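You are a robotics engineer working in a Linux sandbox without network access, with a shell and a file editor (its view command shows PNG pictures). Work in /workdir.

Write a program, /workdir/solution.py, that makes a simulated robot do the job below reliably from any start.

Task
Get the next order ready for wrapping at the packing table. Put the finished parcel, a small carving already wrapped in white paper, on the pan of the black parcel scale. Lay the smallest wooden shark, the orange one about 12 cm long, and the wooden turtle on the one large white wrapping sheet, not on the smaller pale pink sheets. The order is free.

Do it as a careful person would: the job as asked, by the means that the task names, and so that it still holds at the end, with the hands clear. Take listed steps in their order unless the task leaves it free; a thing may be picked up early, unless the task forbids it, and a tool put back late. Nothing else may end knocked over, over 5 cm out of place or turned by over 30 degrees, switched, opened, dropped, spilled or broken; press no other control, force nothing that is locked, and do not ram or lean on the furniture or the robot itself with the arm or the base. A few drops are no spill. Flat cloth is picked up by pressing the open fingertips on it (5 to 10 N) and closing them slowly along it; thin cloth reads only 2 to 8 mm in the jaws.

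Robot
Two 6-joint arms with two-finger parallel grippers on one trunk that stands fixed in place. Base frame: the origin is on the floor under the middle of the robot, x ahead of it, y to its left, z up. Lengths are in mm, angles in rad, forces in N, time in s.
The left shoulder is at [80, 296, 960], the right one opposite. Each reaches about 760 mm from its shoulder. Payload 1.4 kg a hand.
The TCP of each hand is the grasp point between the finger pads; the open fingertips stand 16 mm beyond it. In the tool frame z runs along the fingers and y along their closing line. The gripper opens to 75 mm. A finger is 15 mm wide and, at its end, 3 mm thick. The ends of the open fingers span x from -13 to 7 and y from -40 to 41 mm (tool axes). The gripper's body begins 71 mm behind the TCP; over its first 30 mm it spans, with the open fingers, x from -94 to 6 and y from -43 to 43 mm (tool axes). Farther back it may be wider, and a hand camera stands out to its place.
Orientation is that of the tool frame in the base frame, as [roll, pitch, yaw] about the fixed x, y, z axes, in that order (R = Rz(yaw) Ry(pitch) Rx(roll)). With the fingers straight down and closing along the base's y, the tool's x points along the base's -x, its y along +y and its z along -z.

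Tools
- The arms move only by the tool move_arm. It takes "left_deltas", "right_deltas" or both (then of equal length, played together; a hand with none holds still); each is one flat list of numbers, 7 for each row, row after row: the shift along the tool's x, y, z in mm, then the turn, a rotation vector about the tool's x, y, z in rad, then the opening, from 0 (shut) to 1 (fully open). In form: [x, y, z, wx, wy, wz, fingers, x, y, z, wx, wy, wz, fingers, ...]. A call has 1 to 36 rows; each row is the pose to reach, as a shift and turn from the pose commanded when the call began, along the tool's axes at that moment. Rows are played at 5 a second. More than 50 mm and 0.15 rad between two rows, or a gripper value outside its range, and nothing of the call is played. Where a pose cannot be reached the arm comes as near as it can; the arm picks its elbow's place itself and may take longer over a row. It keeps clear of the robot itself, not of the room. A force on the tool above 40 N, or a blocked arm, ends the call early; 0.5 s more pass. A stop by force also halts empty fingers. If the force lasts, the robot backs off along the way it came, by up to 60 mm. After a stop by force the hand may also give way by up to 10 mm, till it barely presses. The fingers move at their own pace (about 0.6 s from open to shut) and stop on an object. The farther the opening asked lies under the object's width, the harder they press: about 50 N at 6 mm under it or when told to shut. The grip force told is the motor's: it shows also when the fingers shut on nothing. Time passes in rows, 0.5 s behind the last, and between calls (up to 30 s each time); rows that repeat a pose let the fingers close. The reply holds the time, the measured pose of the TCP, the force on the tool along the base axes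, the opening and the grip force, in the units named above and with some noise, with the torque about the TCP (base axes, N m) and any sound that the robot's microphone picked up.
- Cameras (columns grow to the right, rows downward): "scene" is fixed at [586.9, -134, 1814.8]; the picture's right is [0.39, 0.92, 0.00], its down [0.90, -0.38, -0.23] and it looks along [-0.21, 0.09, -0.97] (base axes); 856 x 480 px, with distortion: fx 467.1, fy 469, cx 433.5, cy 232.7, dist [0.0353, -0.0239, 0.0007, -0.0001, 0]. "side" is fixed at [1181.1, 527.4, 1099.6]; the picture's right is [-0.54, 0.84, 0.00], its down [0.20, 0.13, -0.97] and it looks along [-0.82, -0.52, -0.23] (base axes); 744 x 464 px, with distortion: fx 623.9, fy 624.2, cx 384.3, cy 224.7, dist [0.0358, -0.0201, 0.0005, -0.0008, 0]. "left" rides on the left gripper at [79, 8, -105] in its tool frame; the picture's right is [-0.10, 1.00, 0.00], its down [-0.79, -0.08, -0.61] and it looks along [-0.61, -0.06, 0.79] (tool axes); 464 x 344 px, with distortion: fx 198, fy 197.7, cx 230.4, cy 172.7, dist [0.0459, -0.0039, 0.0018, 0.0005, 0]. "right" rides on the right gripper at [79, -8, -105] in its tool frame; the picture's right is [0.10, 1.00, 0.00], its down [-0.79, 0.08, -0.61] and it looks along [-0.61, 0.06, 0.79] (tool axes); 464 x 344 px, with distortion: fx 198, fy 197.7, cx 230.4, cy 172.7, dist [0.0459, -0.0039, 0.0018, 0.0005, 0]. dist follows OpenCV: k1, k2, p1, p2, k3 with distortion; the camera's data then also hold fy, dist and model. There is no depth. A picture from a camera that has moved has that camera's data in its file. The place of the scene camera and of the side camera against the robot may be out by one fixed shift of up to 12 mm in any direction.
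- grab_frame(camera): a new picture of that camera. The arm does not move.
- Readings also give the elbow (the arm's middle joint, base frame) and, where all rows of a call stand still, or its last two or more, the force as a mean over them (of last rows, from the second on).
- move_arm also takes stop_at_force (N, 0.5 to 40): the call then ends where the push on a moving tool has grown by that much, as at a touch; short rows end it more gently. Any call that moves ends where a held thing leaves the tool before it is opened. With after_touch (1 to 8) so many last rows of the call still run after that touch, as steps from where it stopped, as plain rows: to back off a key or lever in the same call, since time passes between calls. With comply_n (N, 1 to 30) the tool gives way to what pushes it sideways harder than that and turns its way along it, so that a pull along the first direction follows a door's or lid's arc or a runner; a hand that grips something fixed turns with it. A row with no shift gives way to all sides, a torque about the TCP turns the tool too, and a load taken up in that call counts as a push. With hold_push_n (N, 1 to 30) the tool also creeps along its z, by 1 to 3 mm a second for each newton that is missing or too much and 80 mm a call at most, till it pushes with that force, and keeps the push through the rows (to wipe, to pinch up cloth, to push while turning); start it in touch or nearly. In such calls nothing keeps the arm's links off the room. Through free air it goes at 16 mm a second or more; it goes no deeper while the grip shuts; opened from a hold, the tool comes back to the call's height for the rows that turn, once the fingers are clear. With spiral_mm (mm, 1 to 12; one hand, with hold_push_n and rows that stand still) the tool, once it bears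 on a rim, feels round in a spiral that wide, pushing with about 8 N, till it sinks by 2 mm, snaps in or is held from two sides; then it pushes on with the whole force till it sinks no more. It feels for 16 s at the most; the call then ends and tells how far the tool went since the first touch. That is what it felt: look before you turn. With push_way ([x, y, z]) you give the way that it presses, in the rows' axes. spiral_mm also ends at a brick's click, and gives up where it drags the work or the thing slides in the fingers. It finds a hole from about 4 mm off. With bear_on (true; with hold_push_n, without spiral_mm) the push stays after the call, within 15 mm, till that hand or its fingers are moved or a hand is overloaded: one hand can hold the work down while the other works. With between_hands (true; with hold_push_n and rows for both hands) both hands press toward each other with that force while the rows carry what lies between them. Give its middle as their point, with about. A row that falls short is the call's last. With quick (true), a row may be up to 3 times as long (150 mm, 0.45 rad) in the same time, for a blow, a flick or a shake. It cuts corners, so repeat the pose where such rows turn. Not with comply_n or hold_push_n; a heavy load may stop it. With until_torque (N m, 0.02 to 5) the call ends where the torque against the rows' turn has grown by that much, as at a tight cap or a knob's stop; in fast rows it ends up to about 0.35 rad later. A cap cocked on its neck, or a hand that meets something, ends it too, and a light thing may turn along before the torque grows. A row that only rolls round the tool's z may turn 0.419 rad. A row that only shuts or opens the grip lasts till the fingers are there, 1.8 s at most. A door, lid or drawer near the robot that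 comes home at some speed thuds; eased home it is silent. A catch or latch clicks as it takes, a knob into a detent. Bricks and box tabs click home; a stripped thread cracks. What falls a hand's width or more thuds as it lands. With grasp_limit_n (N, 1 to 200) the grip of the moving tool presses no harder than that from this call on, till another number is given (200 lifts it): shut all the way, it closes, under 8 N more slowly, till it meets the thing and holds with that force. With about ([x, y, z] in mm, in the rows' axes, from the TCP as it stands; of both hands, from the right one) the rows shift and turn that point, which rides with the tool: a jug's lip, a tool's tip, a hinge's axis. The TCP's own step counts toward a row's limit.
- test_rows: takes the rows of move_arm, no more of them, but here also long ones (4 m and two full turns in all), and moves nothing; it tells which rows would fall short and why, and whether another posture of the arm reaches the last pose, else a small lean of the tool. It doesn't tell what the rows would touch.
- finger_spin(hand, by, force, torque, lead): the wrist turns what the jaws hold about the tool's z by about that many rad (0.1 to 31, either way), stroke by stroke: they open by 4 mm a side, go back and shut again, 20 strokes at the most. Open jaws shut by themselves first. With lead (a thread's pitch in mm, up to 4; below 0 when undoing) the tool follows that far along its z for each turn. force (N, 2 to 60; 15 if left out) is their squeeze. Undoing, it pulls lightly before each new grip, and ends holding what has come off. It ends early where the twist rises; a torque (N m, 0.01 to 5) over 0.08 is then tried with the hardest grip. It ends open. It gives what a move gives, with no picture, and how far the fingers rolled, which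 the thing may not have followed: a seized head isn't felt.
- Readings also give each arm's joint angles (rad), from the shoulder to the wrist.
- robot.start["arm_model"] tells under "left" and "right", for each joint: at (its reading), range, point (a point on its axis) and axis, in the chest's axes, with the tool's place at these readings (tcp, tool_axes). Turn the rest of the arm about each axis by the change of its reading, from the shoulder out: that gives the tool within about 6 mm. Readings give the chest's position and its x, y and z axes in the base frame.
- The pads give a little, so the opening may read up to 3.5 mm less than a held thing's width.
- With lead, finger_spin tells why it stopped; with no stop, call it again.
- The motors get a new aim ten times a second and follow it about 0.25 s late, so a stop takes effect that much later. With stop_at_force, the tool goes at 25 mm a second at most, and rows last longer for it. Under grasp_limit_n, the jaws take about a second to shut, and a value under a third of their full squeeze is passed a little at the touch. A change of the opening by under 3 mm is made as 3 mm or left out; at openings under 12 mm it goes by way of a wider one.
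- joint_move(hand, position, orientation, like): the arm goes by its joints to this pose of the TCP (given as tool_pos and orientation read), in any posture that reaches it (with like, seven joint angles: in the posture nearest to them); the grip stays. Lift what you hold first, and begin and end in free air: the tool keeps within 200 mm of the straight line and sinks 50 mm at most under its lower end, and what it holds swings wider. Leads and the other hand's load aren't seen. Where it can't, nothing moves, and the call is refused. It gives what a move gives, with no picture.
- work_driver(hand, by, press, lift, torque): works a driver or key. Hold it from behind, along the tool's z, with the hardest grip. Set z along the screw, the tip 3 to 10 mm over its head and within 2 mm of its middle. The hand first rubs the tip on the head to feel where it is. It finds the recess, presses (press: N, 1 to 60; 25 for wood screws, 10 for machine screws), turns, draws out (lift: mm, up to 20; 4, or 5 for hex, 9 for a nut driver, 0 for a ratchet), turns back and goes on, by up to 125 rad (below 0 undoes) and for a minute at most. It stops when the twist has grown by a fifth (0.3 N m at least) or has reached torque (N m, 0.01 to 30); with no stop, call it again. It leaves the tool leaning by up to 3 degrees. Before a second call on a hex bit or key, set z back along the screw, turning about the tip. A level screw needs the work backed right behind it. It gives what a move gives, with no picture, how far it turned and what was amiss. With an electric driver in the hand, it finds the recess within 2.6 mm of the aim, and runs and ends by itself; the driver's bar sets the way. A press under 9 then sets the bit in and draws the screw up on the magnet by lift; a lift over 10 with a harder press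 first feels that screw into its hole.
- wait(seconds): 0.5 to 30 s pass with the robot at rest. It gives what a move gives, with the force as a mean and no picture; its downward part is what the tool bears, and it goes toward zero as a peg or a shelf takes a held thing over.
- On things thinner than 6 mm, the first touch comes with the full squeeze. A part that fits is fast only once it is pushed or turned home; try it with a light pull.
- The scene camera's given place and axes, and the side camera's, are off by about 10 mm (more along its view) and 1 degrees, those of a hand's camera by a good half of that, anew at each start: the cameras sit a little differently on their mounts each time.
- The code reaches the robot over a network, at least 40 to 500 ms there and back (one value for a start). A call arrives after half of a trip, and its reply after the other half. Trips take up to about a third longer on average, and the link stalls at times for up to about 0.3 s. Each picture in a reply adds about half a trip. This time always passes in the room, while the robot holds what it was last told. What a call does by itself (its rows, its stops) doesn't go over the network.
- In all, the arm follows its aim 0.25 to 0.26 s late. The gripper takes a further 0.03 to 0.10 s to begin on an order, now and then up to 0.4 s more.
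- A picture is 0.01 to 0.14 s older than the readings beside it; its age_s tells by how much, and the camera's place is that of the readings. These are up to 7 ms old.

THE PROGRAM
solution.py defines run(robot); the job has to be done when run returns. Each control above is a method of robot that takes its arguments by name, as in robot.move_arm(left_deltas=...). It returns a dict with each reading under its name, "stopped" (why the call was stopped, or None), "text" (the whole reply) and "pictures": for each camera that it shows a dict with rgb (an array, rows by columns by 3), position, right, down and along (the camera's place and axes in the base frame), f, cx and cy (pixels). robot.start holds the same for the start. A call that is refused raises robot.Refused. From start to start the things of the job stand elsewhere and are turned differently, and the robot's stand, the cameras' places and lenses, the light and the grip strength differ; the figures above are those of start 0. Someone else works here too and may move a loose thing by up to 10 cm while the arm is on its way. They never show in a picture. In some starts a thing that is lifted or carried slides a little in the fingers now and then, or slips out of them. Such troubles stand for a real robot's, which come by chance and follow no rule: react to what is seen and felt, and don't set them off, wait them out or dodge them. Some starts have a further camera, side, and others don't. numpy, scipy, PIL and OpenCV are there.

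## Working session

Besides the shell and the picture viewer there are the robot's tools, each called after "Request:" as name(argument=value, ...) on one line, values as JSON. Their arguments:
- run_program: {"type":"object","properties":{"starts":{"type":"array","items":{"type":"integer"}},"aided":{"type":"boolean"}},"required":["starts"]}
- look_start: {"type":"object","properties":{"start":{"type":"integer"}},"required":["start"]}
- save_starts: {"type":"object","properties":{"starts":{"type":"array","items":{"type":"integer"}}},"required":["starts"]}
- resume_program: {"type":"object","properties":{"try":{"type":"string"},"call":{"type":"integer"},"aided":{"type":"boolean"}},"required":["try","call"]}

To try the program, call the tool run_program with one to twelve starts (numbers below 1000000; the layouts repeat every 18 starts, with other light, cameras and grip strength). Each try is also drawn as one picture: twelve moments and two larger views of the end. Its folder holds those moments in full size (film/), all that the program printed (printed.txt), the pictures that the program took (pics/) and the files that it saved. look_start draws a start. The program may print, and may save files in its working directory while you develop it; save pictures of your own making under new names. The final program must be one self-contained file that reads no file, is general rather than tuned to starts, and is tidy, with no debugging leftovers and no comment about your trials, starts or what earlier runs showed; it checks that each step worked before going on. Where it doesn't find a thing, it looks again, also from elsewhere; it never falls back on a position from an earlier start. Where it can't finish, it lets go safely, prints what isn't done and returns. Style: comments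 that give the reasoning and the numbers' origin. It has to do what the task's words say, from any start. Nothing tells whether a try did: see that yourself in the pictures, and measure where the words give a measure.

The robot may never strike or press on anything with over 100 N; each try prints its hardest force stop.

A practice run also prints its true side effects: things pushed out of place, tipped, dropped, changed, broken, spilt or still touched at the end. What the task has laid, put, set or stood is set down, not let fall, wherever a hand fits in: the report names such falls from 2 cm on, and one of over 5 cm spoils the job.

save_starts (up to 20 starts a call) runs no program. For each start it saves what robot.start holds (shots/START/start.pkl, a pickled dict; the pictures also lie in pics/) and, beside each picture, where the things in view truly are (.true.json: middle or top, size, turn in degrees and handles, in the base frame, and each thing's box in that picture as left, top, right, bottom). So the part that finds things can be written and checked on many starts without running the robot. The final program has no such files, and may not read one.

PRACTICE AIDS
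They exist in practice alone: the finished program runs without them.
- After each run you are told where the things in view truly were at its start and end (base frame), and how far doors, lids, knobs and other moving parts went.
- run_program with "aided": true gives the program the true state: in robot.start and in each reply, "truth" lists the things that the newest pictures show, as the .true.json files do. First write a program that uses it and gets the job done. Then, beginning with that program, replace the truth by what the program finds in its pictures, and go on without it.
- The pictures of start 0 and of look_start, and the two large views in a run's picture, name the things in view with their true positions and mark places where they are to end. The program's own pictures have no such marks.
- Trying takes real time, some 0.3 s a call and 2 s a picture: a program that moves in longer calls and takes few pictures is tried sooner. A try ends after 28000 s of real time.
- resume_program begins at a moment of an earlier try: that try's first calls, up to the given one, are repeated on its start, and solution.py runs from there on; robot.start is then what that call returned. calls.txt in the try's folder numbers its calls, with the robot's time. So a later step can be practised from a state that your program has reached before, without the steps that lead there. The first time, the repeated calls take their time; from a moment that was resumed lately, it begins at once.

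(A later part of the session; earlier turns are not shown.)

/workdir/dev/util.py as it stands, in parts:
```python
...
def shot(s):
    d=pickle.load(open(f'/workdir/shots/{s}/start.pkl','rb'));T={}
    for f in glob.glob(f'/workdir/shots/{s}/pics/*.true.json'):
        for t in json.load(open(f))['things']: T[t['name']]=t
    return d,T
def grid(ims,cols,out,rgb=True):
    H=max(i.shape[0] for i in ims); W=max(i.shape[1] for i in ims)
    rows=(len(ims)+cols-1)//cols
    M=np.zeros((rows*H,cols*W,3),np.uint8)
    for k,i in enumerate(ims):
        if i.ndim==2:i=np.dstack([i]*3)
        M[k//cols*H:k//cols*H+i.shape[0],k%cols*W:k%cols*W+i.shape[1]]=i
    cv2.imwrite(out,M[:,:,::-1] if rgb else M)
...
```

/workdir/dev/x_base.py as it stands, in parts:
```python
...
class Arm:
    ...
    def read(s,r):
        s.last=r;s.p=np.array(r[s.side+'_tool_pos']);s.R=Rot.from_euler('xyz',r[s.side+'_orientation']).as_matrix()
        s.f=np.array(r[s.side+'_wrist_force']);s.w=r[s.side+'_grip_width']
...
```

View /workdir/dev/a.png

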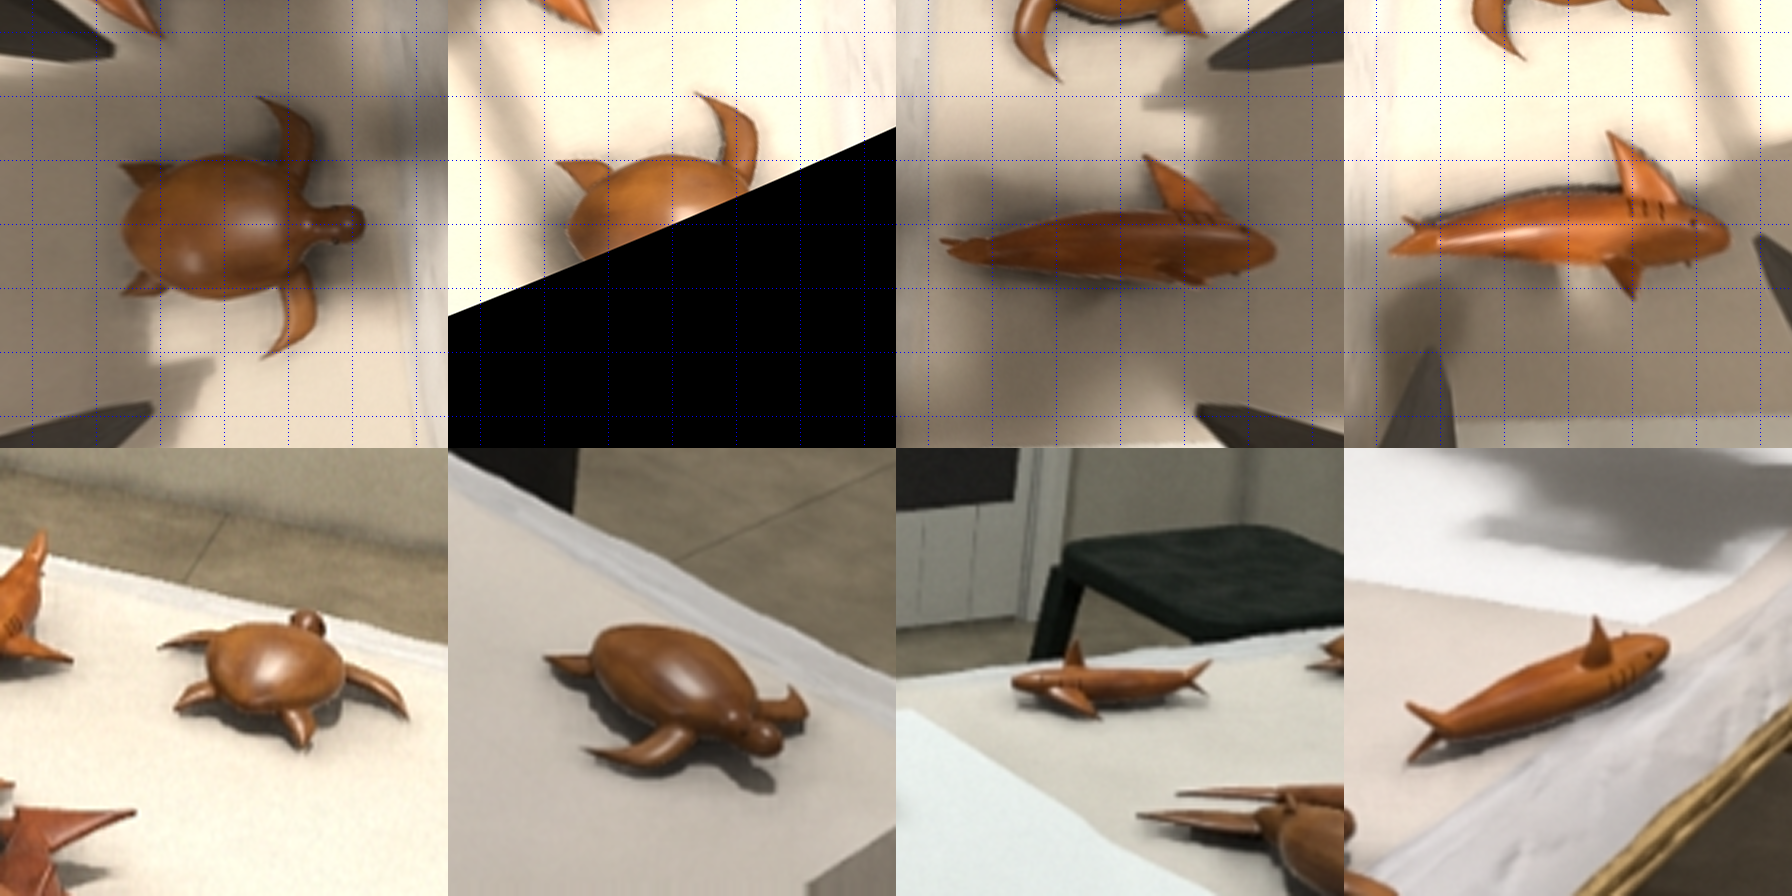

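```bash
mkdir -p /workdir/src; cd /workdir/src; cat > 10_head.py <<'E'
"""Gets an order ready at the packing table.

The parcel goes on the pan of the scale (right hand); the small shark and the
turtle go on the white sheet (left hand).  The scene camera says roughly where
things are.  It and the arm's readings are both off by a centimetre or more, so
each grip is aimed with the hand's own camera, by fitting the thing's outline.
After every step the table is looked at again, and whatever is not in its place
is taken up anew.  Lengths are in mm, angles in rad, all in the base frame.
"""
from dataclasses import dataclass
from itertools import product

import cv2
import numpy as np
from scipy import ndimage
from scipy.spatial.transform import Rotation

TABLE_Z = 750.0                   # the table's top; each grip feels for it again
UP = np.array([0.0, 0.0, 1.0])
DEG = np.pi / 180


def turn(vector):
    """The rotation matrix of a rotation vector."""
    return Rotation.from_rotvec(vector).as_matrix()


def turn_of(matrix):
    """The rotation vector of a rotation matrix."""
    return Rotation.from_matrix(matrix).as_rotvec()


def unit(vectors):
    return vectors / np.maximum(np.linalg.norm(vectors, axis=-1, keepdims=True), 1e-9)


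def wrap(angle, period=2 * np.pi):
    return (angle + period / 2) % period - period / 2


@dataclass
class Pose:
    """A place and the three axes there (as columns)."""
    at: np.ndarray
    axes: np.ndarray

    @staticmethod
    def lying(x, y, yaw, z=TABLE_Z):
        return Pose(np.array([x, y, z], float), turn(yaw * UP))

    @property
    def yaw(self):
        return np.arctan2(self.axes[1, 0], self.axes[0, 0])

    def place(self, points):
        """Points given in this frame, in the base frame."""
        return np.asarray(points, float) @ self.axes.T + self.at

    def local(self, points):
        """Points given in the base frame, in this frame."""
        return (np.asarray(points, float) - self.at) @ self.axes

    def shifted(self, by):
        return Pose(self.at + by, self.axes)


E
cat > 20_view.py <<'E'
# ---------------------------------------------------------------- pictures

class View:
    """A picture, the camera's place, and the colour measures used on it.

    Ratios of the colours change little with light and shade.  The cloth is
    pinkish: white paper is less red than it, and the wood far redder.
    """

    def __init__(self, picture, shift=np.zeros(3)):
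        axes = np.stack([picture["right"], picture["down"], picture["along"]], axis=1)
        self.camera = Pose(picture["position"] + shift, turn(turn_of(axes)))
        self.focal = np.array([picture["f"], picture.get("fy", picture["f"])], float)
        self.centre = np.array([picture["cx"], picture["cy"]], float)
        self.dist = np.array(picture.get("dist", np.zeros(5)), float)
        self.rgb = picture["rgb"].astype(np.float32)
        # The 4 keeps the grain of dark pixels out of the ratios.
        red, green, blue = cv2.split(np.log(cv2.GaussianBlur(self.rgb, (0, 0), 0.8) + 4))
        self.red, self.yellow, self.light = red - green, green - blue, green
        self.clear = np.zeros_like(green)          # 1 where the room can be seen
        self.clear[2:-2, 2:-2] = 1

    def flat(self, points):
        """Points as a pinhole camera of focal length 1 sees them."""
        local = self.camera.local(points)
        return local[..., :2] / np.maximum(local[..., 2:], 1.0)

    def project(self, points):
        flat = self.flat(points)
        x, y = flat[..., 0], flat[..., 1]
        r2 = np.minimum(x * x + y * y, 3.0)        # the lens model folds back far outside the picture
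        k1, k2, p1, p2, k3 = self.dist
        gain = 1 + r2 * (k1 + r2 * (k2 + r2 * k3))
        bent = np.stack([x * gain + 2 * p1 * x * y + p2 * (r2 + 2 * x * x),
                         y * gain + 2 * p2 * x * y + p1 * (r2 + 2 * y * y)], axis=-1)
        return bent * self.focal + self.centre

    def rays(self, pixels):
        bent = (np.asarray(pixels, float).reshape(-1, 1, 2) - self.centre) / self.focal
        flat = cv2.undistortPoints(bent, np.eye(3), self.dist).reshape(-1, 2)
        return unit(np.c_[flat, np.ones(len(flat))] @ self.camera.axes.T)

    def hide(self, points, margin):
        """Marks what lies behind the hull of these points as not seen."""
        hull = cv2.convexHull(self.project(points).clip(-5000, 5000).astype(np.int32))
        cv2.fillConvexPoly(self.clear, hull, 0)
        cv2.polylines(self.clear, [hull], True, 0, 2 * margin + 1)


def sample(image, pixels):
    """The picture's values at these pixels, 0 outside it."""
    return ndimage.map_coordinates(image, [pixels[..., 1], pixels[..., 0]], order=1)


E
cat > 30_fit.py <<'E'
def outline(parts, pose, view, spacing=3.0):
    """Points of the thing that lie on its outline in this view, and the outward normals in the picture."""
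    eye = pose.local(view.camera.at)
    angles = np.linspace(0, 2 * np.pi, 28, endpoint=False)[:, None, None]
    hulls, points, normals, owners = [], [], [], []
    for number, part in enumerate(parts):
        # Scaled to a unit ball, an ellipsoid's rim is the circle that the eye's tangents touch.
        towards = unit((eye - part[:, :3]) / part[:, 3:])
        across = unit(np.cross(towards, [0.36, 0.48, 0.8]))
        rims = part[:, :3] + part[:, 3:] * (np.cos(angles) * across + np.sin(angles) * np.cross(towards, across))
        rims = rims.reshape(-1, 3)
        flat = view.flat(pose.place(rims)) * view.focal
        order = cv2.convexHull(flat.astype(np.float32), returnPoints=False)[:, 0]
        order = np.r_[order, order[0]]
        sides = np.diff(flat[order], axis=0)
        run = np.r_[0, np.cumsum(np.linalg.norm(sides, axis=1))]
        steps = np.linspace(0, run[-1], int(np.clip(run[-1] / spacing, 4, 200)), endpoint=False)
        outward = unit(sides[:, ::-1] * [1, -1])
        hulls.append((outward, (outward * flat[order[:-1]]).sum(axis=1)))
        points.append(np.stack([np.interp(steps, run, column) for column in rims[order].T], axis=1))
        normals.append(outward[np.searchsorted(run, steps, side="right") - 1])
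        owners.append(np.full(len(steps), number))
    points, normals, owners = map(np.concatenate, (points, normals, owners))
    flat = view.flat(pose.place(points)) * view.focal
    free = np.ones(len(points), bool)
    for number, (outward, reach) in enumerate(hulls):
        free &= (owners == number) | ((flat @ outward.T - reach).max(axis=1) > 0.5)
    return points[free], normals[free]


def edges_near(thing, view, pixels, normals, reach):
    """How far along each normal the thing's edge lies (pixels), and how clear it is (0 to 1)."""
    offsets = np.arange(-reach - 1.5, reach + 1.6, 0.5)
    profile = sample(thing.shows_in(view), pixels[:, None] + offsets[:, None] * normals[:, None])
    step = (profile[:, :-6] - profile[:, 6:]) / thing.contrast      # inside less outside, 3 pixels apart
    offsets = offsets[3:-3]
    # A faint edge close by beats a strong one far off.
    best = (np.tanh(step / 2) * np.exp(-0.5 * (offsets / reach) ** 2)).argmax(axis=1)
    around = np.maximum(step, 0) ** 3 * (np.abs(offsets - offsets[best, None]) <= 1.5) + 1e-12
    return (around @ offsets) / around.sum(axis=1), step[np.arange(len(best)), best].clip(0, 1)


def refine(thing, pose, view, height, height_spread, tilt_spread):
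    """Fits the outline to the picture, from a pose near the right one.

    The thing is taken to lie level at this height, within the spreads given.
    Returns the pose and the share of its visible outline that lies on an edge.
    """
    swell, share = 0.0, 0.0       # blur makes an outline wider or narrower all round
    for reach in (8, 6, 4, 3, 3, 2.5):
        local, normals = outline(thing.parts, pose, view)
        points = pose.place(local)
        pixels = view.project(points)
        seen = (sample(view.clear, pixels + 2 * normals) > 0.99) & (sample(view.clear, pixels - 2 * normals) > 0.99)
        if seen.sum() < max(15, 0.4 * len(seen)):
            return pose, 0.0
        points, pixels, normals = points[seen], pixels[seen], normals[seen]
        miss, clearness = edges_near(thing, view, pixels + swell * normals, normals, reach)
        share = np.mean(clearness * (np.abs(miss) < 1.5))
        by_shift = np.stack([((view.project(points + axis) - pixels) * normals).sum(axis=1) for axis in np.eye(3)], axis=1)
        slopes = np.c_[by_shift, np.cross(points - pose.at, by_shift) @ pose.axes, np.ones(len(points))]
        tilt = turn_of(pose.axes.T @ turn(pose.yaw * UP))
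        wanted = np.r_[0, 0, height - pose.at[2], tilt[:2], 0, -swell]
        stiffness = np.r_[50, 50, height_spread, np.hypot(tilt_spread, thing.rocks), tilt_spread, 1.0, 0.7] ** -2.0
        change = np.zeros(7)
        for _ in range(4):
            # Neighbouring points err alike, so each counts as good to 1.5 pixels only.
            weights = clearness / (1 + ((miss - slopes @ change) / (reach / 3)) ** 2) / 1.5 ** 2
            change = np.linalg.solve(slopes.T * weights @ slopes + np.diag(stiffness),
                                     slopes.T * weights @ miss + stiffness * wanted)
        pose = Pose(pose.at + change[:3], pose.axes @ turn(change[3:6]))
        swell += change[6]
    return pose, share


def search(thing, view, near, radius, yaws, pitch):
    """The level poses within the radius whose outlines best follow edges in the picture, best first."""
    steps = np.arange(-radius, radius + 1, pitch)
    shifts = np.stack([*np.meshgrid(steps, steps), np.zeros((len(steps),) * 2)], axis=-1).reshape(-1, 3)
    scale = view.focal[0] / np.linalg.norm(near - view.camera.at)          # pixels a mm
    gap = max(1.5, 0.6 * pitch * scale)
    image = cv2.GaussianBlur(thing.shows_in(view), (0, 0), gap / 3)
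    found = []
    for yaw in yaws:
        pose = Pose(near, turn(yaw * UP))
        local, normals = outline(thing.parts, pose, view, spacing=6 * scale)
        pixels = view.project(pose.place(local) + shifts[:, None])
        step = (sample(image, pixels - gap * normals) - sample(image, pixels + gap * normals)) / thing.contrast
        score = (np.tanh(step) * sample(view.clear, pixels)).mean(axis=1)
        found.append((score.max(), pose.shifted(shifts[score.argmax()])))
    return [pose for _, pose in sorted(found, key=lambda item: -item[0])]


E
cd ../dev; cat > shapes0.py <<'E'
import numpy as np
TURTLE=dict(chains=[[[0,0,13,30,23,10]],
 [[26,0,13,6,5,4],[39,0,13,6.5,5.5,5]],
 [[22,13,10,5,4,3],[23,29,7,5.5,4,2.5],[12,42,1.5,1,1,1]],
 [[-19,14,8,5,4,3],[-31,22,1.5,1,1,1]]],mirror=[2,3],sym=[0,1])
SHARK=dict(chains=[[[43,-2,14,8,7,6],[20,-1,13,14,11,11],[-8,-1,12,14,10.5,10.5],[-44,-2,12,4,3.5,3.5]],
 [[21,-3,22,6,2,2],[17,-7,40,1,1,1]],
 [[25,8,10,8,3,2],[14,28,1.5,1,1,1]],
 [[-55,-4,25,1,1,1],[-45,-2,12,4,2.5,3.5],[-53,0,1,1,1,1]]],mirror=[],sym=[])
def parts_of(chains,mirror):
    ch=[np.array(c,float) for c in chains]
    ch+=[ch[i]*[1,-1,1,1,1,1] for i in mirror]
    return [c[i:i+2] for c in ch for i in range(max(1,len(c)-1))]
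E
cat > lib.py <<'E'
import glob as _g
exec(''.join(open(f).read() for f in sorted(_g.glob('/workdir/src/*.py'))))
E
cat > t7.py <<'E'
from util import *
from lib import *
from shapes0 import *
import types,time
def mk(S,rocks): return types.SimpleNamespace(parts=parts_of(S['chains'],S['mirror']),shows_in=lambda v:v.red,contrast=0.2,rocks=rocks)
TH={'wooden turtle carving':mk(TURTLE,0.),'wooden orange shark carving':mk(SHARK,0.1)}
items=[]
for s in range(18):
    d,T=shot(s)
    for c in ('scene','side','left'): items.append((f's{s}{c}',c,d['pictures'][c],T,d))
T0=shot(0)[1]
for i,(n,k,r) in enumerate(pickle.load(open('../runs/002_start0/log.pkl','rb'))):
    if n=='grab_frame' and 'left' in r['pictures']: items.append((f'r2_{i}','left',r['pictures']['left'],T0,r))
for s in (0,5,13):
  for i,(n,k,r) in enumerate(pickle.load(open(f'../runs/003_start{s}/log.pkl','rb'))):
    if n=='grab_frame' and 'left' in r['pictures'] and r['tag'].split()[1] in('high','hover','mid','bottom','left'): items.append((f'r3_{s}_{i}','left',r['pictures']['left'],{t['name']:t for t in r['truth']},r))
out=[];t0=time.time()
for tag,c,pic,T,r in items:
    v=View(pic)
    if c=='left':
        v.clear[cv2.dilate(((v.light<np.log(85))&(v.red<0.2)&(v.yellow<0.2)).astype(np.uint8),np.ones((5,5)))>0]=0
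        v.clear[:]=1;v.clear[:2]=0;v.clear[-2:]=0;v.clear[:,:2]=0;v.clear[:,-2:]=0
        v.clear[cv2.dilate(cv2.erode(((v.light<np.log(85))&(v.red<0.15)&(v.yellow<0.15)).astype(np.uint8),np.ones((3,3))),np.ones((9,9)))>0]=0
    for n,th in TH.items():
        if n not in T: continue
        t=T[n];c0=np.array([*t['centre'][:2],750.])
        u=v.project(c0)
        if not(15<u[0]<v.red.shape[1]-15 and 15<u[1]<v.red.shape[0]-15):continue
        cand=search(th,v,c0,60 if c=='side' else 40,np.radians(t['yaw']+np.array([-5,0,5])),4)
        p,sh=refine(th,cand[0],v,750,8 if c=='left' else 10,0.05 if c=='left' else 0.02)
        out.append((tag,c,n,pic,p.at,p.axes,sh,v.clear>0,t))
print(time.time()-t0,len(out))
pickle.dump(out,open('views.pkl','wb'))
for n in TH:
  for c in ('scene','side','left'):
    print(n,c,np.round(sorted(o[6] for o in out if o[1]==c and o[2]==n),2))
E
python3 t7.py
```

```text
3.745490789413452 168
wooden turtle carving scene [0.78 0.8  0.83 0.85 0.85 0.86 0.87 0.88 0.88 0.88 0.89 0.89 0.89 0.9  0.9  0.9  0.91 0.91]
wooden turtle carving side [0.66 0.71 0.71 0.73 0.74 0.79 0.8  0.81 0.82 0.82 0.83 0.83 0.83 0.83 0.84 0.84 0.85 0.88]
wooden turtle carving left [0.   0.   0.   0.   0.   0.   0.   0.67 0.71 0.72 0.75 0.77 0.77 0.78 0.79 0.8  0.8  0.81 0.82 0.82 0.82 0.82 0.83 0.83 0.83 0.84 0.84 0.85 0.86 0.86 0.87 0.87 0.87
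 0.87 0.88 0.89 0.89 0.89 0.89 0.89 0.89 0.91 0.91 0.91 0.91 0.91 0.92 0.92 0.93]
wooden orange shark carving scene [0.84 0.85 0.85 0.89 0.89 0.91 0.92 0.94 0.94 0.94 0.94 0.94 0.95 0.96 0.97 0.98 0.99 1.  ]
wooden orange shark carving side [0.56 0.6  0.66 0.67 0.68 0.69 0.69 0.71 0.73 0.73 0.75 0.76 0.78 0.78 0.8  0.8  0.85 0.89]
wooden orange shark carving left [0.   0.   0.   0.   0.   0.   0.58 0.58 0.61 0.62 0.65 0.67 0.69 0.7  0.71 0.71 0.71 0.72 0.72 0.74 0.75 0.75 0.76 0.77 0.78 0.78 0.78 0.8  0.82 0.83 0.84 0.86 0.86
 0.86 0.86 0.87 0.87 0.88 0.88 0.9  0.92 0.92 0.92 0.93 0.93 0.95 0.98]
```

```bash
cd /workdir/dev; cat > ba.py <<'E'
from util import *
from lib import *
from shapes0 import *
import types,sys
from scipy.optimize import least_squares
from scipy.sparse import lil_matrix
name=sys.argv[1];S=TURTLE if name=='turtle' else SHARK
V=[o for o in pickle.load(open('views.pkl','rb')) if name in o[2] and o[6]>0.55]
views=[]
for o in V:
    v=View(o[3]);v.clear=o[7].astype(np.float32);views.append(v)
sizes=[len(c) for c in S['chains']];x0=np.concatenate([np.array(c,float) for c in S['chains']]).ravel();NS=len(x0)+3
def chains(x): return np.split(x[:NS-3].reshape(-1,6),np.cumsum(sizes)[:-1])
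A=np.linspace(0,2*np.pi,72,endpoint=False);N=np.stack([np.cos(A),np.sin(A)],1)
def sd(parts,pose,v,pts):
    PN=pts@N.T;out=[]
    E=np.concatenate(parts);C=v.camera.local(pose.place(E[:,:3]));M=v.camera.axes.T@pose.axes
    c=C[:,:2]/C[:,2:];J=np.zeros((len(E),2,3));J[:,0,0]=J[:,1,1]=1;J[:,:,2]=-c;J=J/C[:,2,None,None]*v.focal[None,:,None]
    B=J@M*E[:,None,3:]
    h=(c*v.focal)@N.T+np.linalg.norm(N@B,axis=2);k=0
    for p in parts:
        out.append((PN-h[k:k+len(p)].max(0)).max(1));k+=len(p)
    return np.min(out,0)
poses=[Pose(o[4],o[5]) for o in V];x=np.r_[x0,0,0,0];sw=np.zeros(len(V))
for it in range(3):
    th=types.SimpleNamespace(parts=parts_of(chains(x),S['mirror']),shows_in=lambda v:v.red,contrast=0.2)
    D=[]
    for v,p,s in zip(views,poses,sw):
        loc,nr=outline(th.parts,p,v,2.0);px=v.project(p.place(loc))
        ok=(sample(v.clear,px+2*nr)>.99)&(sample(v.clear,px-2*nr)>.99);px=px[ok];nr=nr[ok]
        m,cl=edges_near(th,v,px+s*nr,nr,5 if it==0 else 3);q=(px+(m+s)[:,None]*nr)[cl>0.7]
        D.append(v.flat(v.camera.at+100*v.rays(q))*v.focal)
    def unpack(z,i): 
        d=z[NS+7*i:NS+7*i+7];return Pose(poses[i].at+d[:3],poses[i].axes@turn(d[3:6])),sw[i]+d[6]
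    def res(z):
        ch=chains(z);parts=parts_of(ch,S['mirror']);r=[]
        for i,v in enumerate(views):
            p,s=unpack(z,i);t=V[i][8];hand=V[i][1]=='left'
            e=(sd(parts,p,v,D[i])-s)/0.8;e=e/(1+e*e/4)**.25
            tp=Pose.lying(*t['centre'][:2],np.radians(t['yaw'])+z[NS-1])
            rng=np.linalg.norm(v.camera.at-p.at)
            r+=[e,(p.at-tp.place([z[NS-3],z[NS-2],0]))/((4+.03*rng) if hand else 15),turn_of(tp.axes.T@p.axes)/(.05 if hand else .02),[s/0.4]]
        E=z[:NS-3].reshape(-1,6);g=[(z[:NS-3]-x0)/4,np.minimum(E[:,3:]-0.8,0).ravel()*10]
        if name=='turtle': g+=[E[:3,1]*10,[E[0,0]*10,(E[5,2]-E[5,5])*3,(E[7,2]-E[7,5])*3]]
        else: g+=[[z[NS-3]*10,E[2,1]*10,(E[1,1]-E[3,1]),(E[7,2]-E[7,5])*3]]
        return np.concatenate(r+g)
    z=np.r_[x,np.zeros(7*len(V))];n=len(res(z));sp=lil_matrix((n,len(z)),dtype=int);sp[:,:NS]=1;k=0
    for i in range(len(V)): m=len(D[i])+7;sp[k:k+m,NS+7*i:NS+7*i+7]=1;k+=m
    from scipy.optimize._numdiff import approx_derivative,group_columns
    gr=group_columns(sp.tocsc());step=np.r_[np.full(NS-1,.05),1e-3,np.tile([.05]*3+[1e-3]*3+[.02],len(V))]
    for k in range(6):
        f=res(z);J=approx_derivative(res,z,method='2-point',abs_step=step,f0=f,sparsity=(sp.tocsc(),gr)).toarray()
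        H=J.T@J;dz=-np.linalg.solve(H+np.diag(1e-4/step**2*.01),J.T@f)
        for a in (1,.5,.25,0):
            if a==0 or (res(z+a*dz)**2).sum()<(f**2).sum():break
        z=z+a*dz
    print(it,np.sqrt(np.mean(res(z)**2)),flush=True)
    new=[unpack(z,i) for i in range(len(V))];poses=[a for a,b in new];sw=np.array([b for a,b in new]);x=z[:NS]
for c in chains(x): print(np.round(c,1).tolist())
print('origin',x[-3:],'swell',[np.mean([s for s,o in zip(sw,V) if o[1]==c]) for c in('scene','side','left')])
pickle.dump((chains(x),x[-3:]),open(name+'.pkl','wb'))
parts=parts_of(chains(x),S['mirror']);ims=[]
for i in [i for i in range(len(V)) if V[i][0].startswith('r')][::4][:8]+[i for i in range(len(V)) if V[i][1]=='side'][:4]:
    v=views[i];p=poses[i];loc,nr=outline(parts,p,v,1.5);px=v.project(p.place(loc));c=(px.max(0)+px.min(0))/2;k=280/(np.ptp(px,axis=0).max()+10)
    im=cv2.warpAffine(V[i][3]['rgb'],np.array([[k,0,150-k*c[0]],[0,k,150-k*c[1]]]),(300,300),flags=cv2.INTER_CUBIC)
    for q in (px-c)*k+150: cv2.circle(im,(int(round(q[0])),int(round(q[1]))),1,(0,255,255),-1)
    ims.append(im)
grid(ims,6,name+'.png')
E
(OMP_NUM_THREADS=1 timeout 560 python3 ba.py turtle > turtle.txt 2>&1 &  OMP_NUM_THREADS=1 timeout 560 python3 ba.py shark > shark.txt 2>&1; wait); cat turtle.txt shark.txt; python3 -c "
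import cv2; cv2.imwrite('a.png',cv2.vconcat([cv2.imread('turtle.png'),cv2.imread('shark.png')]))"
```

```text
0 0.6008060361888159
1 0.5857139706911172
2 0.5868017998986194
[[0.0, -0.2, 9.8, 29.4, 22.4, 10.9]]
[[25.4, -0.1, 7.7, 4.4, 5.0, 3.4], [38.6, -0.1, 11.2, 5.7, 5.8, 4.6]]
[[20.1, 17.8, 5.7, 5.4, 5.9, 3.2], [21.7, 31.8, 3.4, 5.0, 3.4, 3.3], [11.1, 42.0, -0.2, 1.4, 0.8, 0.7]]
[[-22.3, 14.4, 5.6, 6.8, 5.7, 2.3], [-31.4, 21.0, 2.7, 6.4, 1.1, 1.9]]
origin [-2.64 -0.36  0.01] swell [np.float64(-0.06506390362798127), np.float64(-0.035443928595070257), np.float64(0.013755113913367987)]
0 0.5470137748133567
1 0.5647008151257058
2 0.5647008151257058
[[39.6, -2.2, 12.1, 9.7, 6.5, 5.7], [23.4, -0.9, 11.1, 16.6, 11.1, 8.7], [-6.6, 0.1, 10.4, 18.0, 9.7, 8.9], [-42.2, -1.3, 12.0, 8.8, 3.8, 3.5]]
[[16.7, -5.9, 23.6, 3.5, 3.3, 0.8], [15.4, -8.3, 37.3, 0.8, 1.1, 0.8]]
[[26.7, 8.7, 10.5, 9.3, 3.5, 2.4], [15.3, 27.5, 2.3, 0.7, 2.3, 1.9]]
[[-54.4, -1.5, 24.9, 0.7, 1.7, 0.8], [-46.8, -0.1, 13.8, 3.2, 3.1, 6.0], [-53.4, 1.5, 1.2, 0.8, 0.9, 0.8]]
origin [ 0.01 -4.65  0.01] swell [np.float64(0.1393010892959455), np.float64(0.07190612778689176), np.float64(-0.10164709630890283)]
```

View /workdir/dev/a.png

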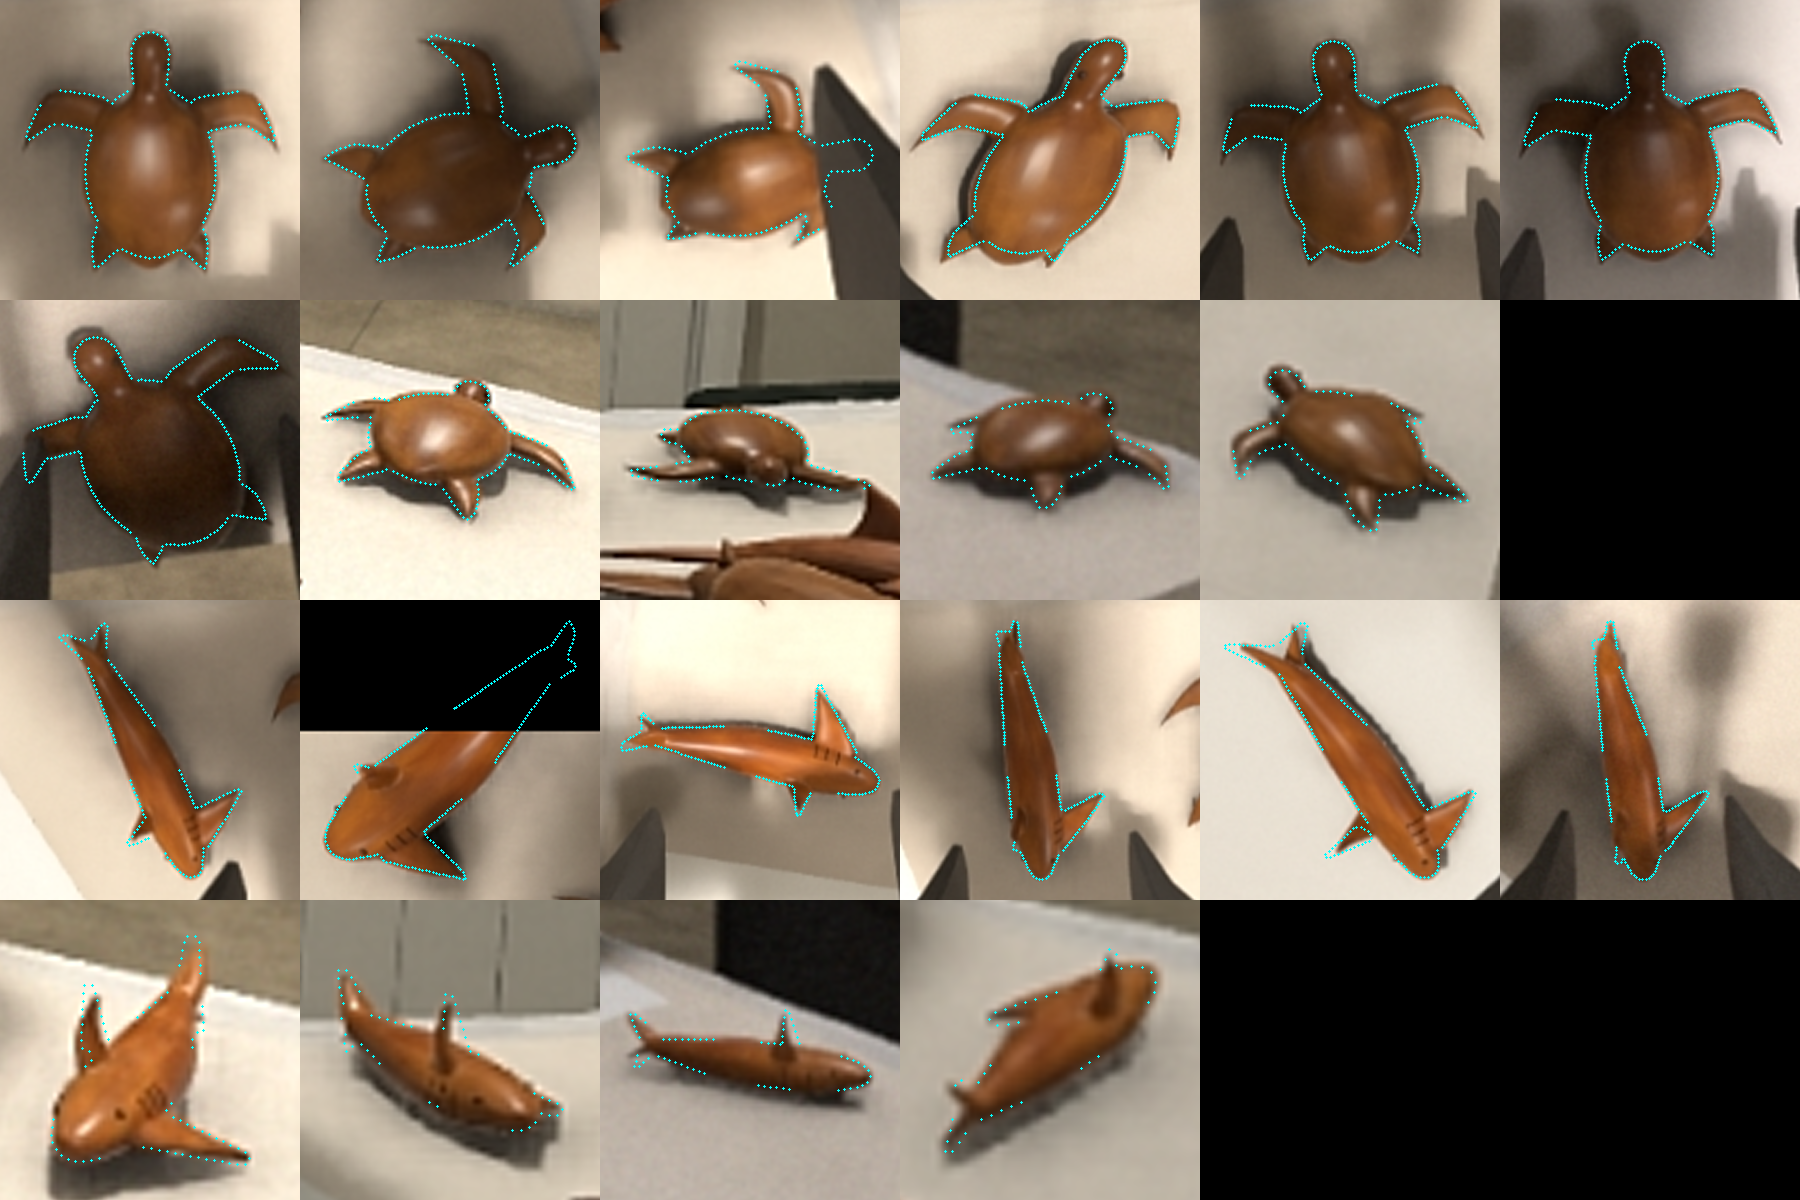

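```bash
cd /workdir/dev; cat > t8.py <<'E'
from util import *
from lib import *
def tool_of(r,side): return Pose(np.array(r[side+'_tool_pos'],float),Rotation.from_euler('xyz',r[side+'_orientation']).as_matrix())
ims=[]
for s in (0,5,13):
  L=pickle.load(open(f'../runs/003_start{s}/log.pkl','rb'))
  for side,r in (('left',L[0][2]),('right',[r for n,k,r in L if r.get('tag')=='parcel far'][0])):
    p=r['pictures'][side];v=View(p);t=tool_of(r,side)
    print(s,side,p['f'],p['cx'],p['cy'],p['rgb'].shape,t.local(v.camera.at))
    for y in(-1,1):
        u=v.project(t.place([[7,y*38,16],[7,y*41,16],[-13,y*38,16]]))
        c=np.round(u[0]);k=5
        im=cv2.warpAffine(p['rgb'],np.array([[k,0,150-k*c[0]],[0,k,100-k*c[1]]]),(300,300),flags=cv2.INTER_CUBIC)
        for q in (u-c)*k+[150,100]: cv2.circle(im,(int(q[0]),int(q[1])),3,(0,255,0),-1)
        ims.append(im)
grid(ims,6,'a.png')
E
python3 t8.py
```

```text
0 left 198.0 230.4 172.7 (344, 464, 3) [  78.88    7.63 -104.56]Traceback (most recent call last):
  File "/workdir/dev/t8.py", line 8, in <module>
    p=r['pictures'][side];v=View(p);t=tool_of(r,side)
                                      ~~~~~~~^^^^^^^^
  File "/workdir/dev/t8.py", line 3, in tool_of
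    def tool_of(r,side): return Pose(np.array(r[side+'_tool_pos'],float),Rotation.from_euler('xyz',r[side+'_orientation']).as_matrix())
                                              ~^^^^^^^^^^^^^^^^^^
KeyError: 'right_tool_pos'
```

View /workdir/dev/a.png

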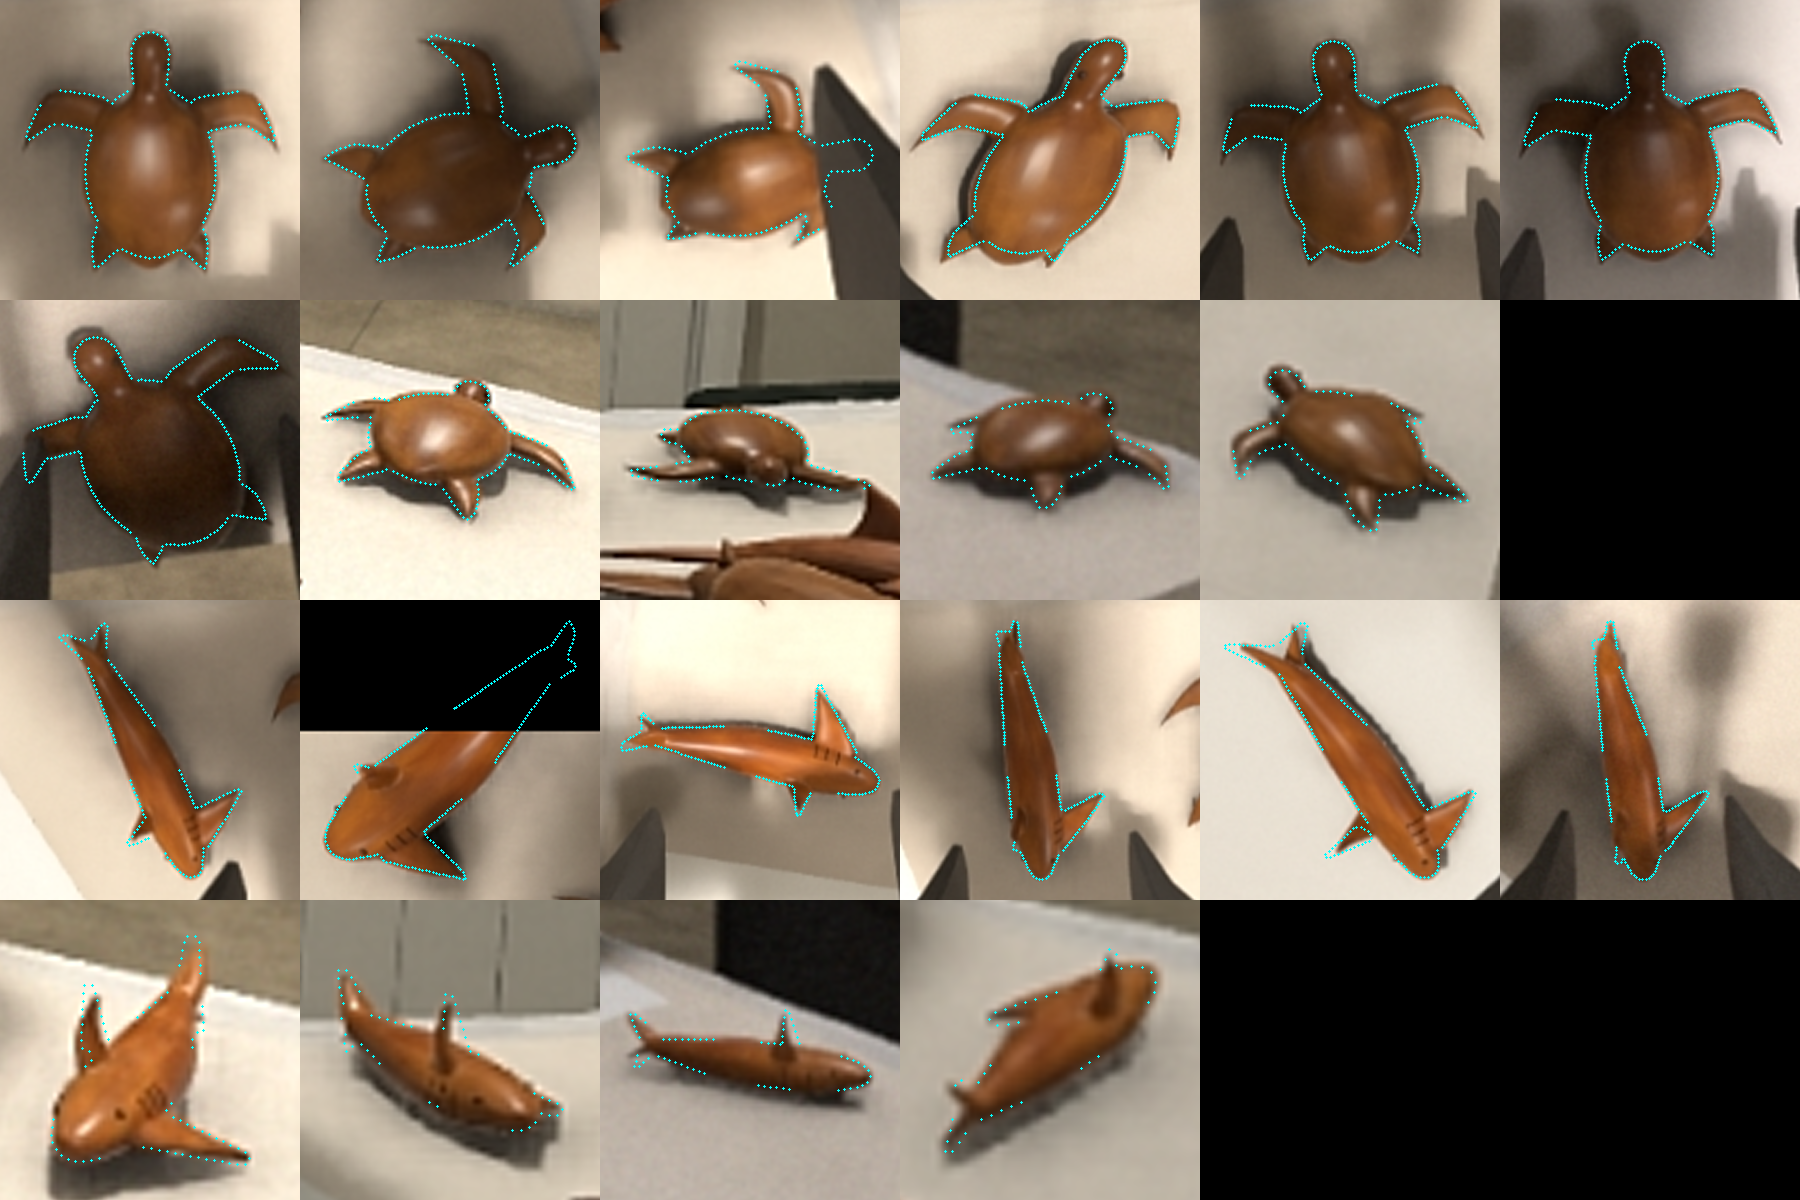

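```bash
cd /workdir/dev; cat >> util.py <<'E'
def load(run):
    L=pickle.load(open(f'/workdir/runs/{run}/log.pkl','rb'));last=None
    for n,k,r in L:
        if 'left_tool_pos' in r: last={a:b for a,b in r.items() if a.startswith(('left_','right_'))}
        else: r.update(last)
    return L
E
sed -i "s#pickle.load(open(f'../runs/003_start{s}/log.pkl','rb'))#load(f'003_start{s}')#" t8.py; python3 t8.py
```

```text
0 left 198.0 230.4 172.7 (344, 464, 3) [  78.88    7.63 -104.56]
0 right 198.0 230.4 172.7 (344, 464, 3) [  79.58   -7.95 -104.62]
5 left 198.0 230.4 172.7 (344, 464, 3) [  79.37    7.82 -104.37]
5 right 198.0 230.4 172.7 (344, 464, 3) [  78.77   -7.27 -104.78]
13 left 198.0 230.4 172.7 (344, 464, 3) [  79.67    7.42 -104.25]
13 right 198.0 230.4 172.7 (344, 464, 3) [  78.78   -7.24 -104.54]
```

View /workdir/dev/a.png

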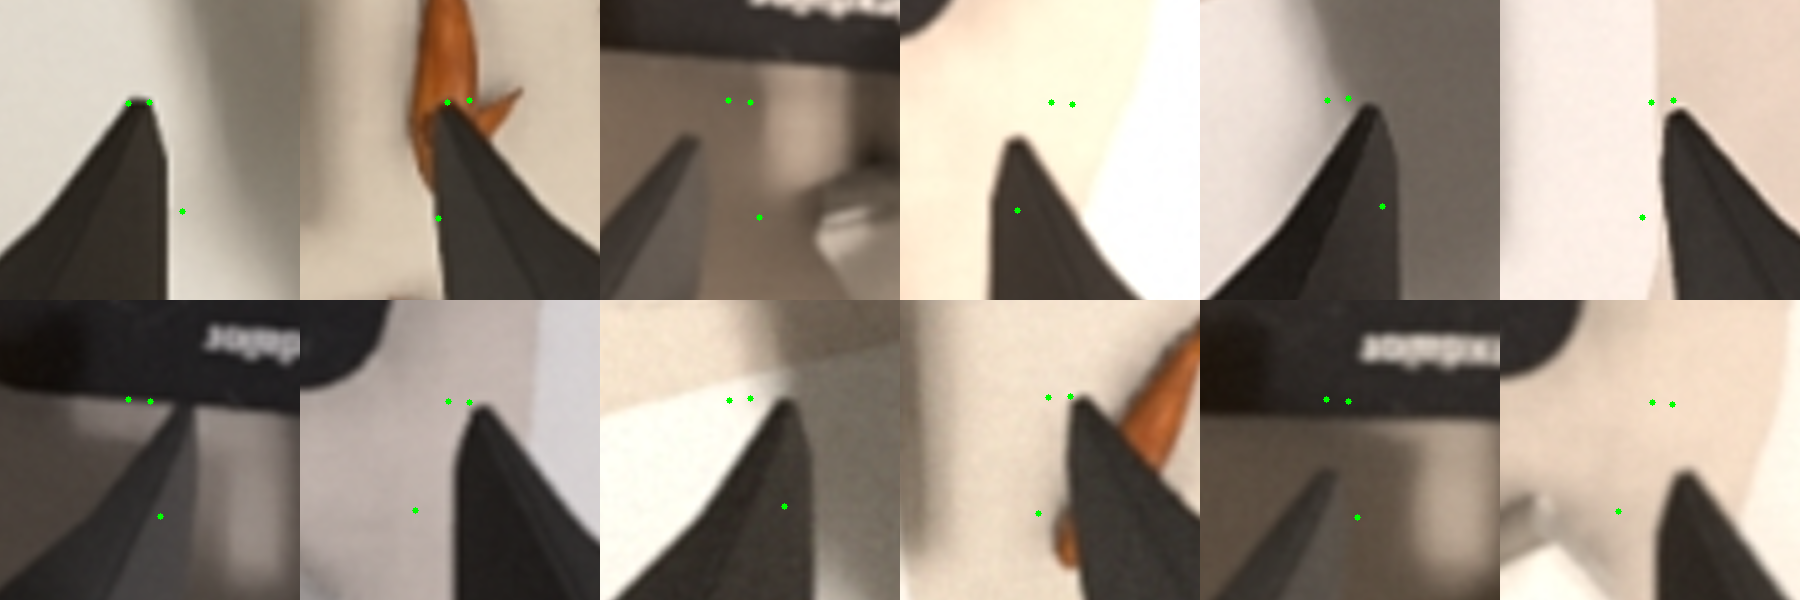

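Request:
save_starts(starts=[18,19,20,21,22,23,24,25,26,27,28,29,30,31,32,33,34,35,36,37])

```text
shots/18: start.pkl, pics/000_scene.true.json, pics/000_right.true.json, pics/000_left.true.json, pics/000_side.true.json
shots/19: start.pkl, pics/000_scene.true.json, pics/000_right.true.json, pics/000_left.true.json, pics/000_side.true.json
shots/20: start.pkl, pics/000_scene.true.json, pics/000_right.true.json, pics/000_left.true.json, pics/000_side.true.json
shots/21: start.pkl, pics/000_scene.true.json, pics/000_right.true.json, pics/000_left.true.json, pics/000_side.true.json
shots/22: start.pkl, pics/000_scene.true.json, pics/000_right.true.json, pics/000_left.true.json, pics/000_side.true.json
shots/23: start.pkl, pics/000_scene.true.json, pics/000_right.true.json, pics/000_left.true.json, pics/000_side.true.json
shots/24: start.pkl, pics/000_scene.true.json, pics/000_right.true.json, pics/000_left.true.json, pics/000_side.true.json
shots/25: start.pkl, pics/000_scene.true.json, pics/000_right.true.json, pics/000_left.true.json, pics/000_side.true.json
shots/26: start.pkl, pics/000_scene.true.json, pics/000_right.true.json, pics/000_left.true.json, pics/000_side.true.json
shots/27: start.pkl, pics/000_scene.true.json, pics/000_right.true.json, pics/000_left.true.json, pics/000_side.true.json
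shots/28: start.pkl, pics/000_scene.true.json, pics/000_right.true.json, pics/000_left.true.json, pics/000_side.true.json
shots/29: start.pkl, pics/000_scene.true.json, pics/000_right.true.json, pics/000_left.true.json, pics/000_side.true.json
shots/30: start.pkl, pics/000_scene.true.json, pics/000_right.true.json, pics/000_left.true.json, pics/000_side.true.json
shots/31: start.pkl, pics/000_scene.true.json, pics/000_right.true.json, pics/000_left.true.json, pics/000_side.true.json
shots/32: start.pkl, pics/000_scene.true.json, pics/000_right.true.json, pics/000_left.true.json, pics/000_side.true.json
shots/33: start.pkl, pics/000_scene.true.json, pics/000_right.true.json, pics/000_left.true.json, pics/000_side.true.json
shots/34: start.pkl, pics/000_scene.true.json, pics/000_right.true.json, pics/000_left.true.json, pics/000_side.true.json
shots/35: start.pkl, pics/000_scene.true.json, pics/000_right.true.json, pics/000_left.true.json, pics/000_side.true.json
shots/36: start.pkl, pics/000_scene.true.json, pics/000_right.true.json, pics/000_left.true.json, pics/000_side.true.json
shots/37: start.pkl, pics/000_scene.true.json, pics/000_right.true.json, pics/000_left.true.json, pics/000_side.true.json
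```

Request:
save_starts(starts=[38,39,40,41,42,43,44,45,46,47,48,49,50,51,52,53,54,55,56,57])

```text
shots/38: start.pkl, pics/000_scene.true.json, pics/000_right.true.json, pics/000_left.true.json, pics/000_side.true.json
shots/39: start.pkl, pics/000_scene.true.json, pics/000_right.true.json, pics/000_left.true.json, pics/000_side.true.json
shots/40: start.pkl, pics/000_scene.true.json, pics/000_right.true.json, pics/000_left.true.json, pics/000_side.true.json
shots/41: start.pkl, pics/000_scene.true.json, pics/000_right.true.json, pics/000_left.true.json, pics/000_side.true.json
shots/42: start.pkl, pics/000_scene.true.json, pics/000_right.true.json, pics/000_left.true.json, pics/000_side.true.json
shots/43: start.pkl, pics/000_scene.true.json, pics/000_right.true.json, pics/000_left.true.json, pics/000_side.true.json
shots/44: start.pkl, pics/000_scene.true.json, pics/000_right.true.json, pics/000_left.true.json, pics/000_side.true.json
shots/45: start.pkl, pics/000_scene.true.json, pics/000_right.true.json, pics/000_left.true.json, pics/000_side.true.json
shots/46: start.pkl, pics/000_scene.true.json, pics/000_right.true.json, pics/000_left.true.json, pics/000_side.true.json
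shots/47: start.pkl, pics/000_scene.true.json, pics/000_right.true.json, pics/000_left.true.json, pics/000_side.true.json
shots/48: start.pkl, pics/000_scene.true.json, pics/000_right.true.json, pics/000_left.true.json, pics/000_side.true.json
shots/49: start.pkl, pics/000_scene.true.json, pics/000_right.true.json, pics/000_left.true.json, pics/000_side.true.json
shots/50: start.pkl, pics/000_scene.true.json, pics/000_right.true.json, pics/000_left.true.json, pics/000_side.true.json
shots/51: start.pkl, pics/000_scene.true.json, pics/000_right.true.json, pics/000_left.true.json, pics/000_side.true.json
shots/52: start.pkl, pics/000_scene.true.json, pics/000_right.true.json, pics/000_left.true.json, pics/000_side.true.json
shots/53: start.pkl, pics/000_scene.true.json, pics/000_right.true.json, pics/000_left.true.json, pics/000_side.true.json
shots/54: start.pkl, pics/000_scene.true.json, pics/000_right.true.json, pics/000_left.true.json, pics/000_side.true.json
shots/55: start.pkl, pics/000_scene.true.json, pics/000_right.true.json, pics/000_left.true.json, pics/000_side.true.json
shots/56: start.pkl, pics/000_scene.true.json, pics/000_right.true.json, pics/000_left.true.json, pics/000_side.true.json
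shots/57: start.pkl, pics/000_scene.true.json, pics/000_right.true.json, pics/000_left.true.json, pics/000_side.true.json
```

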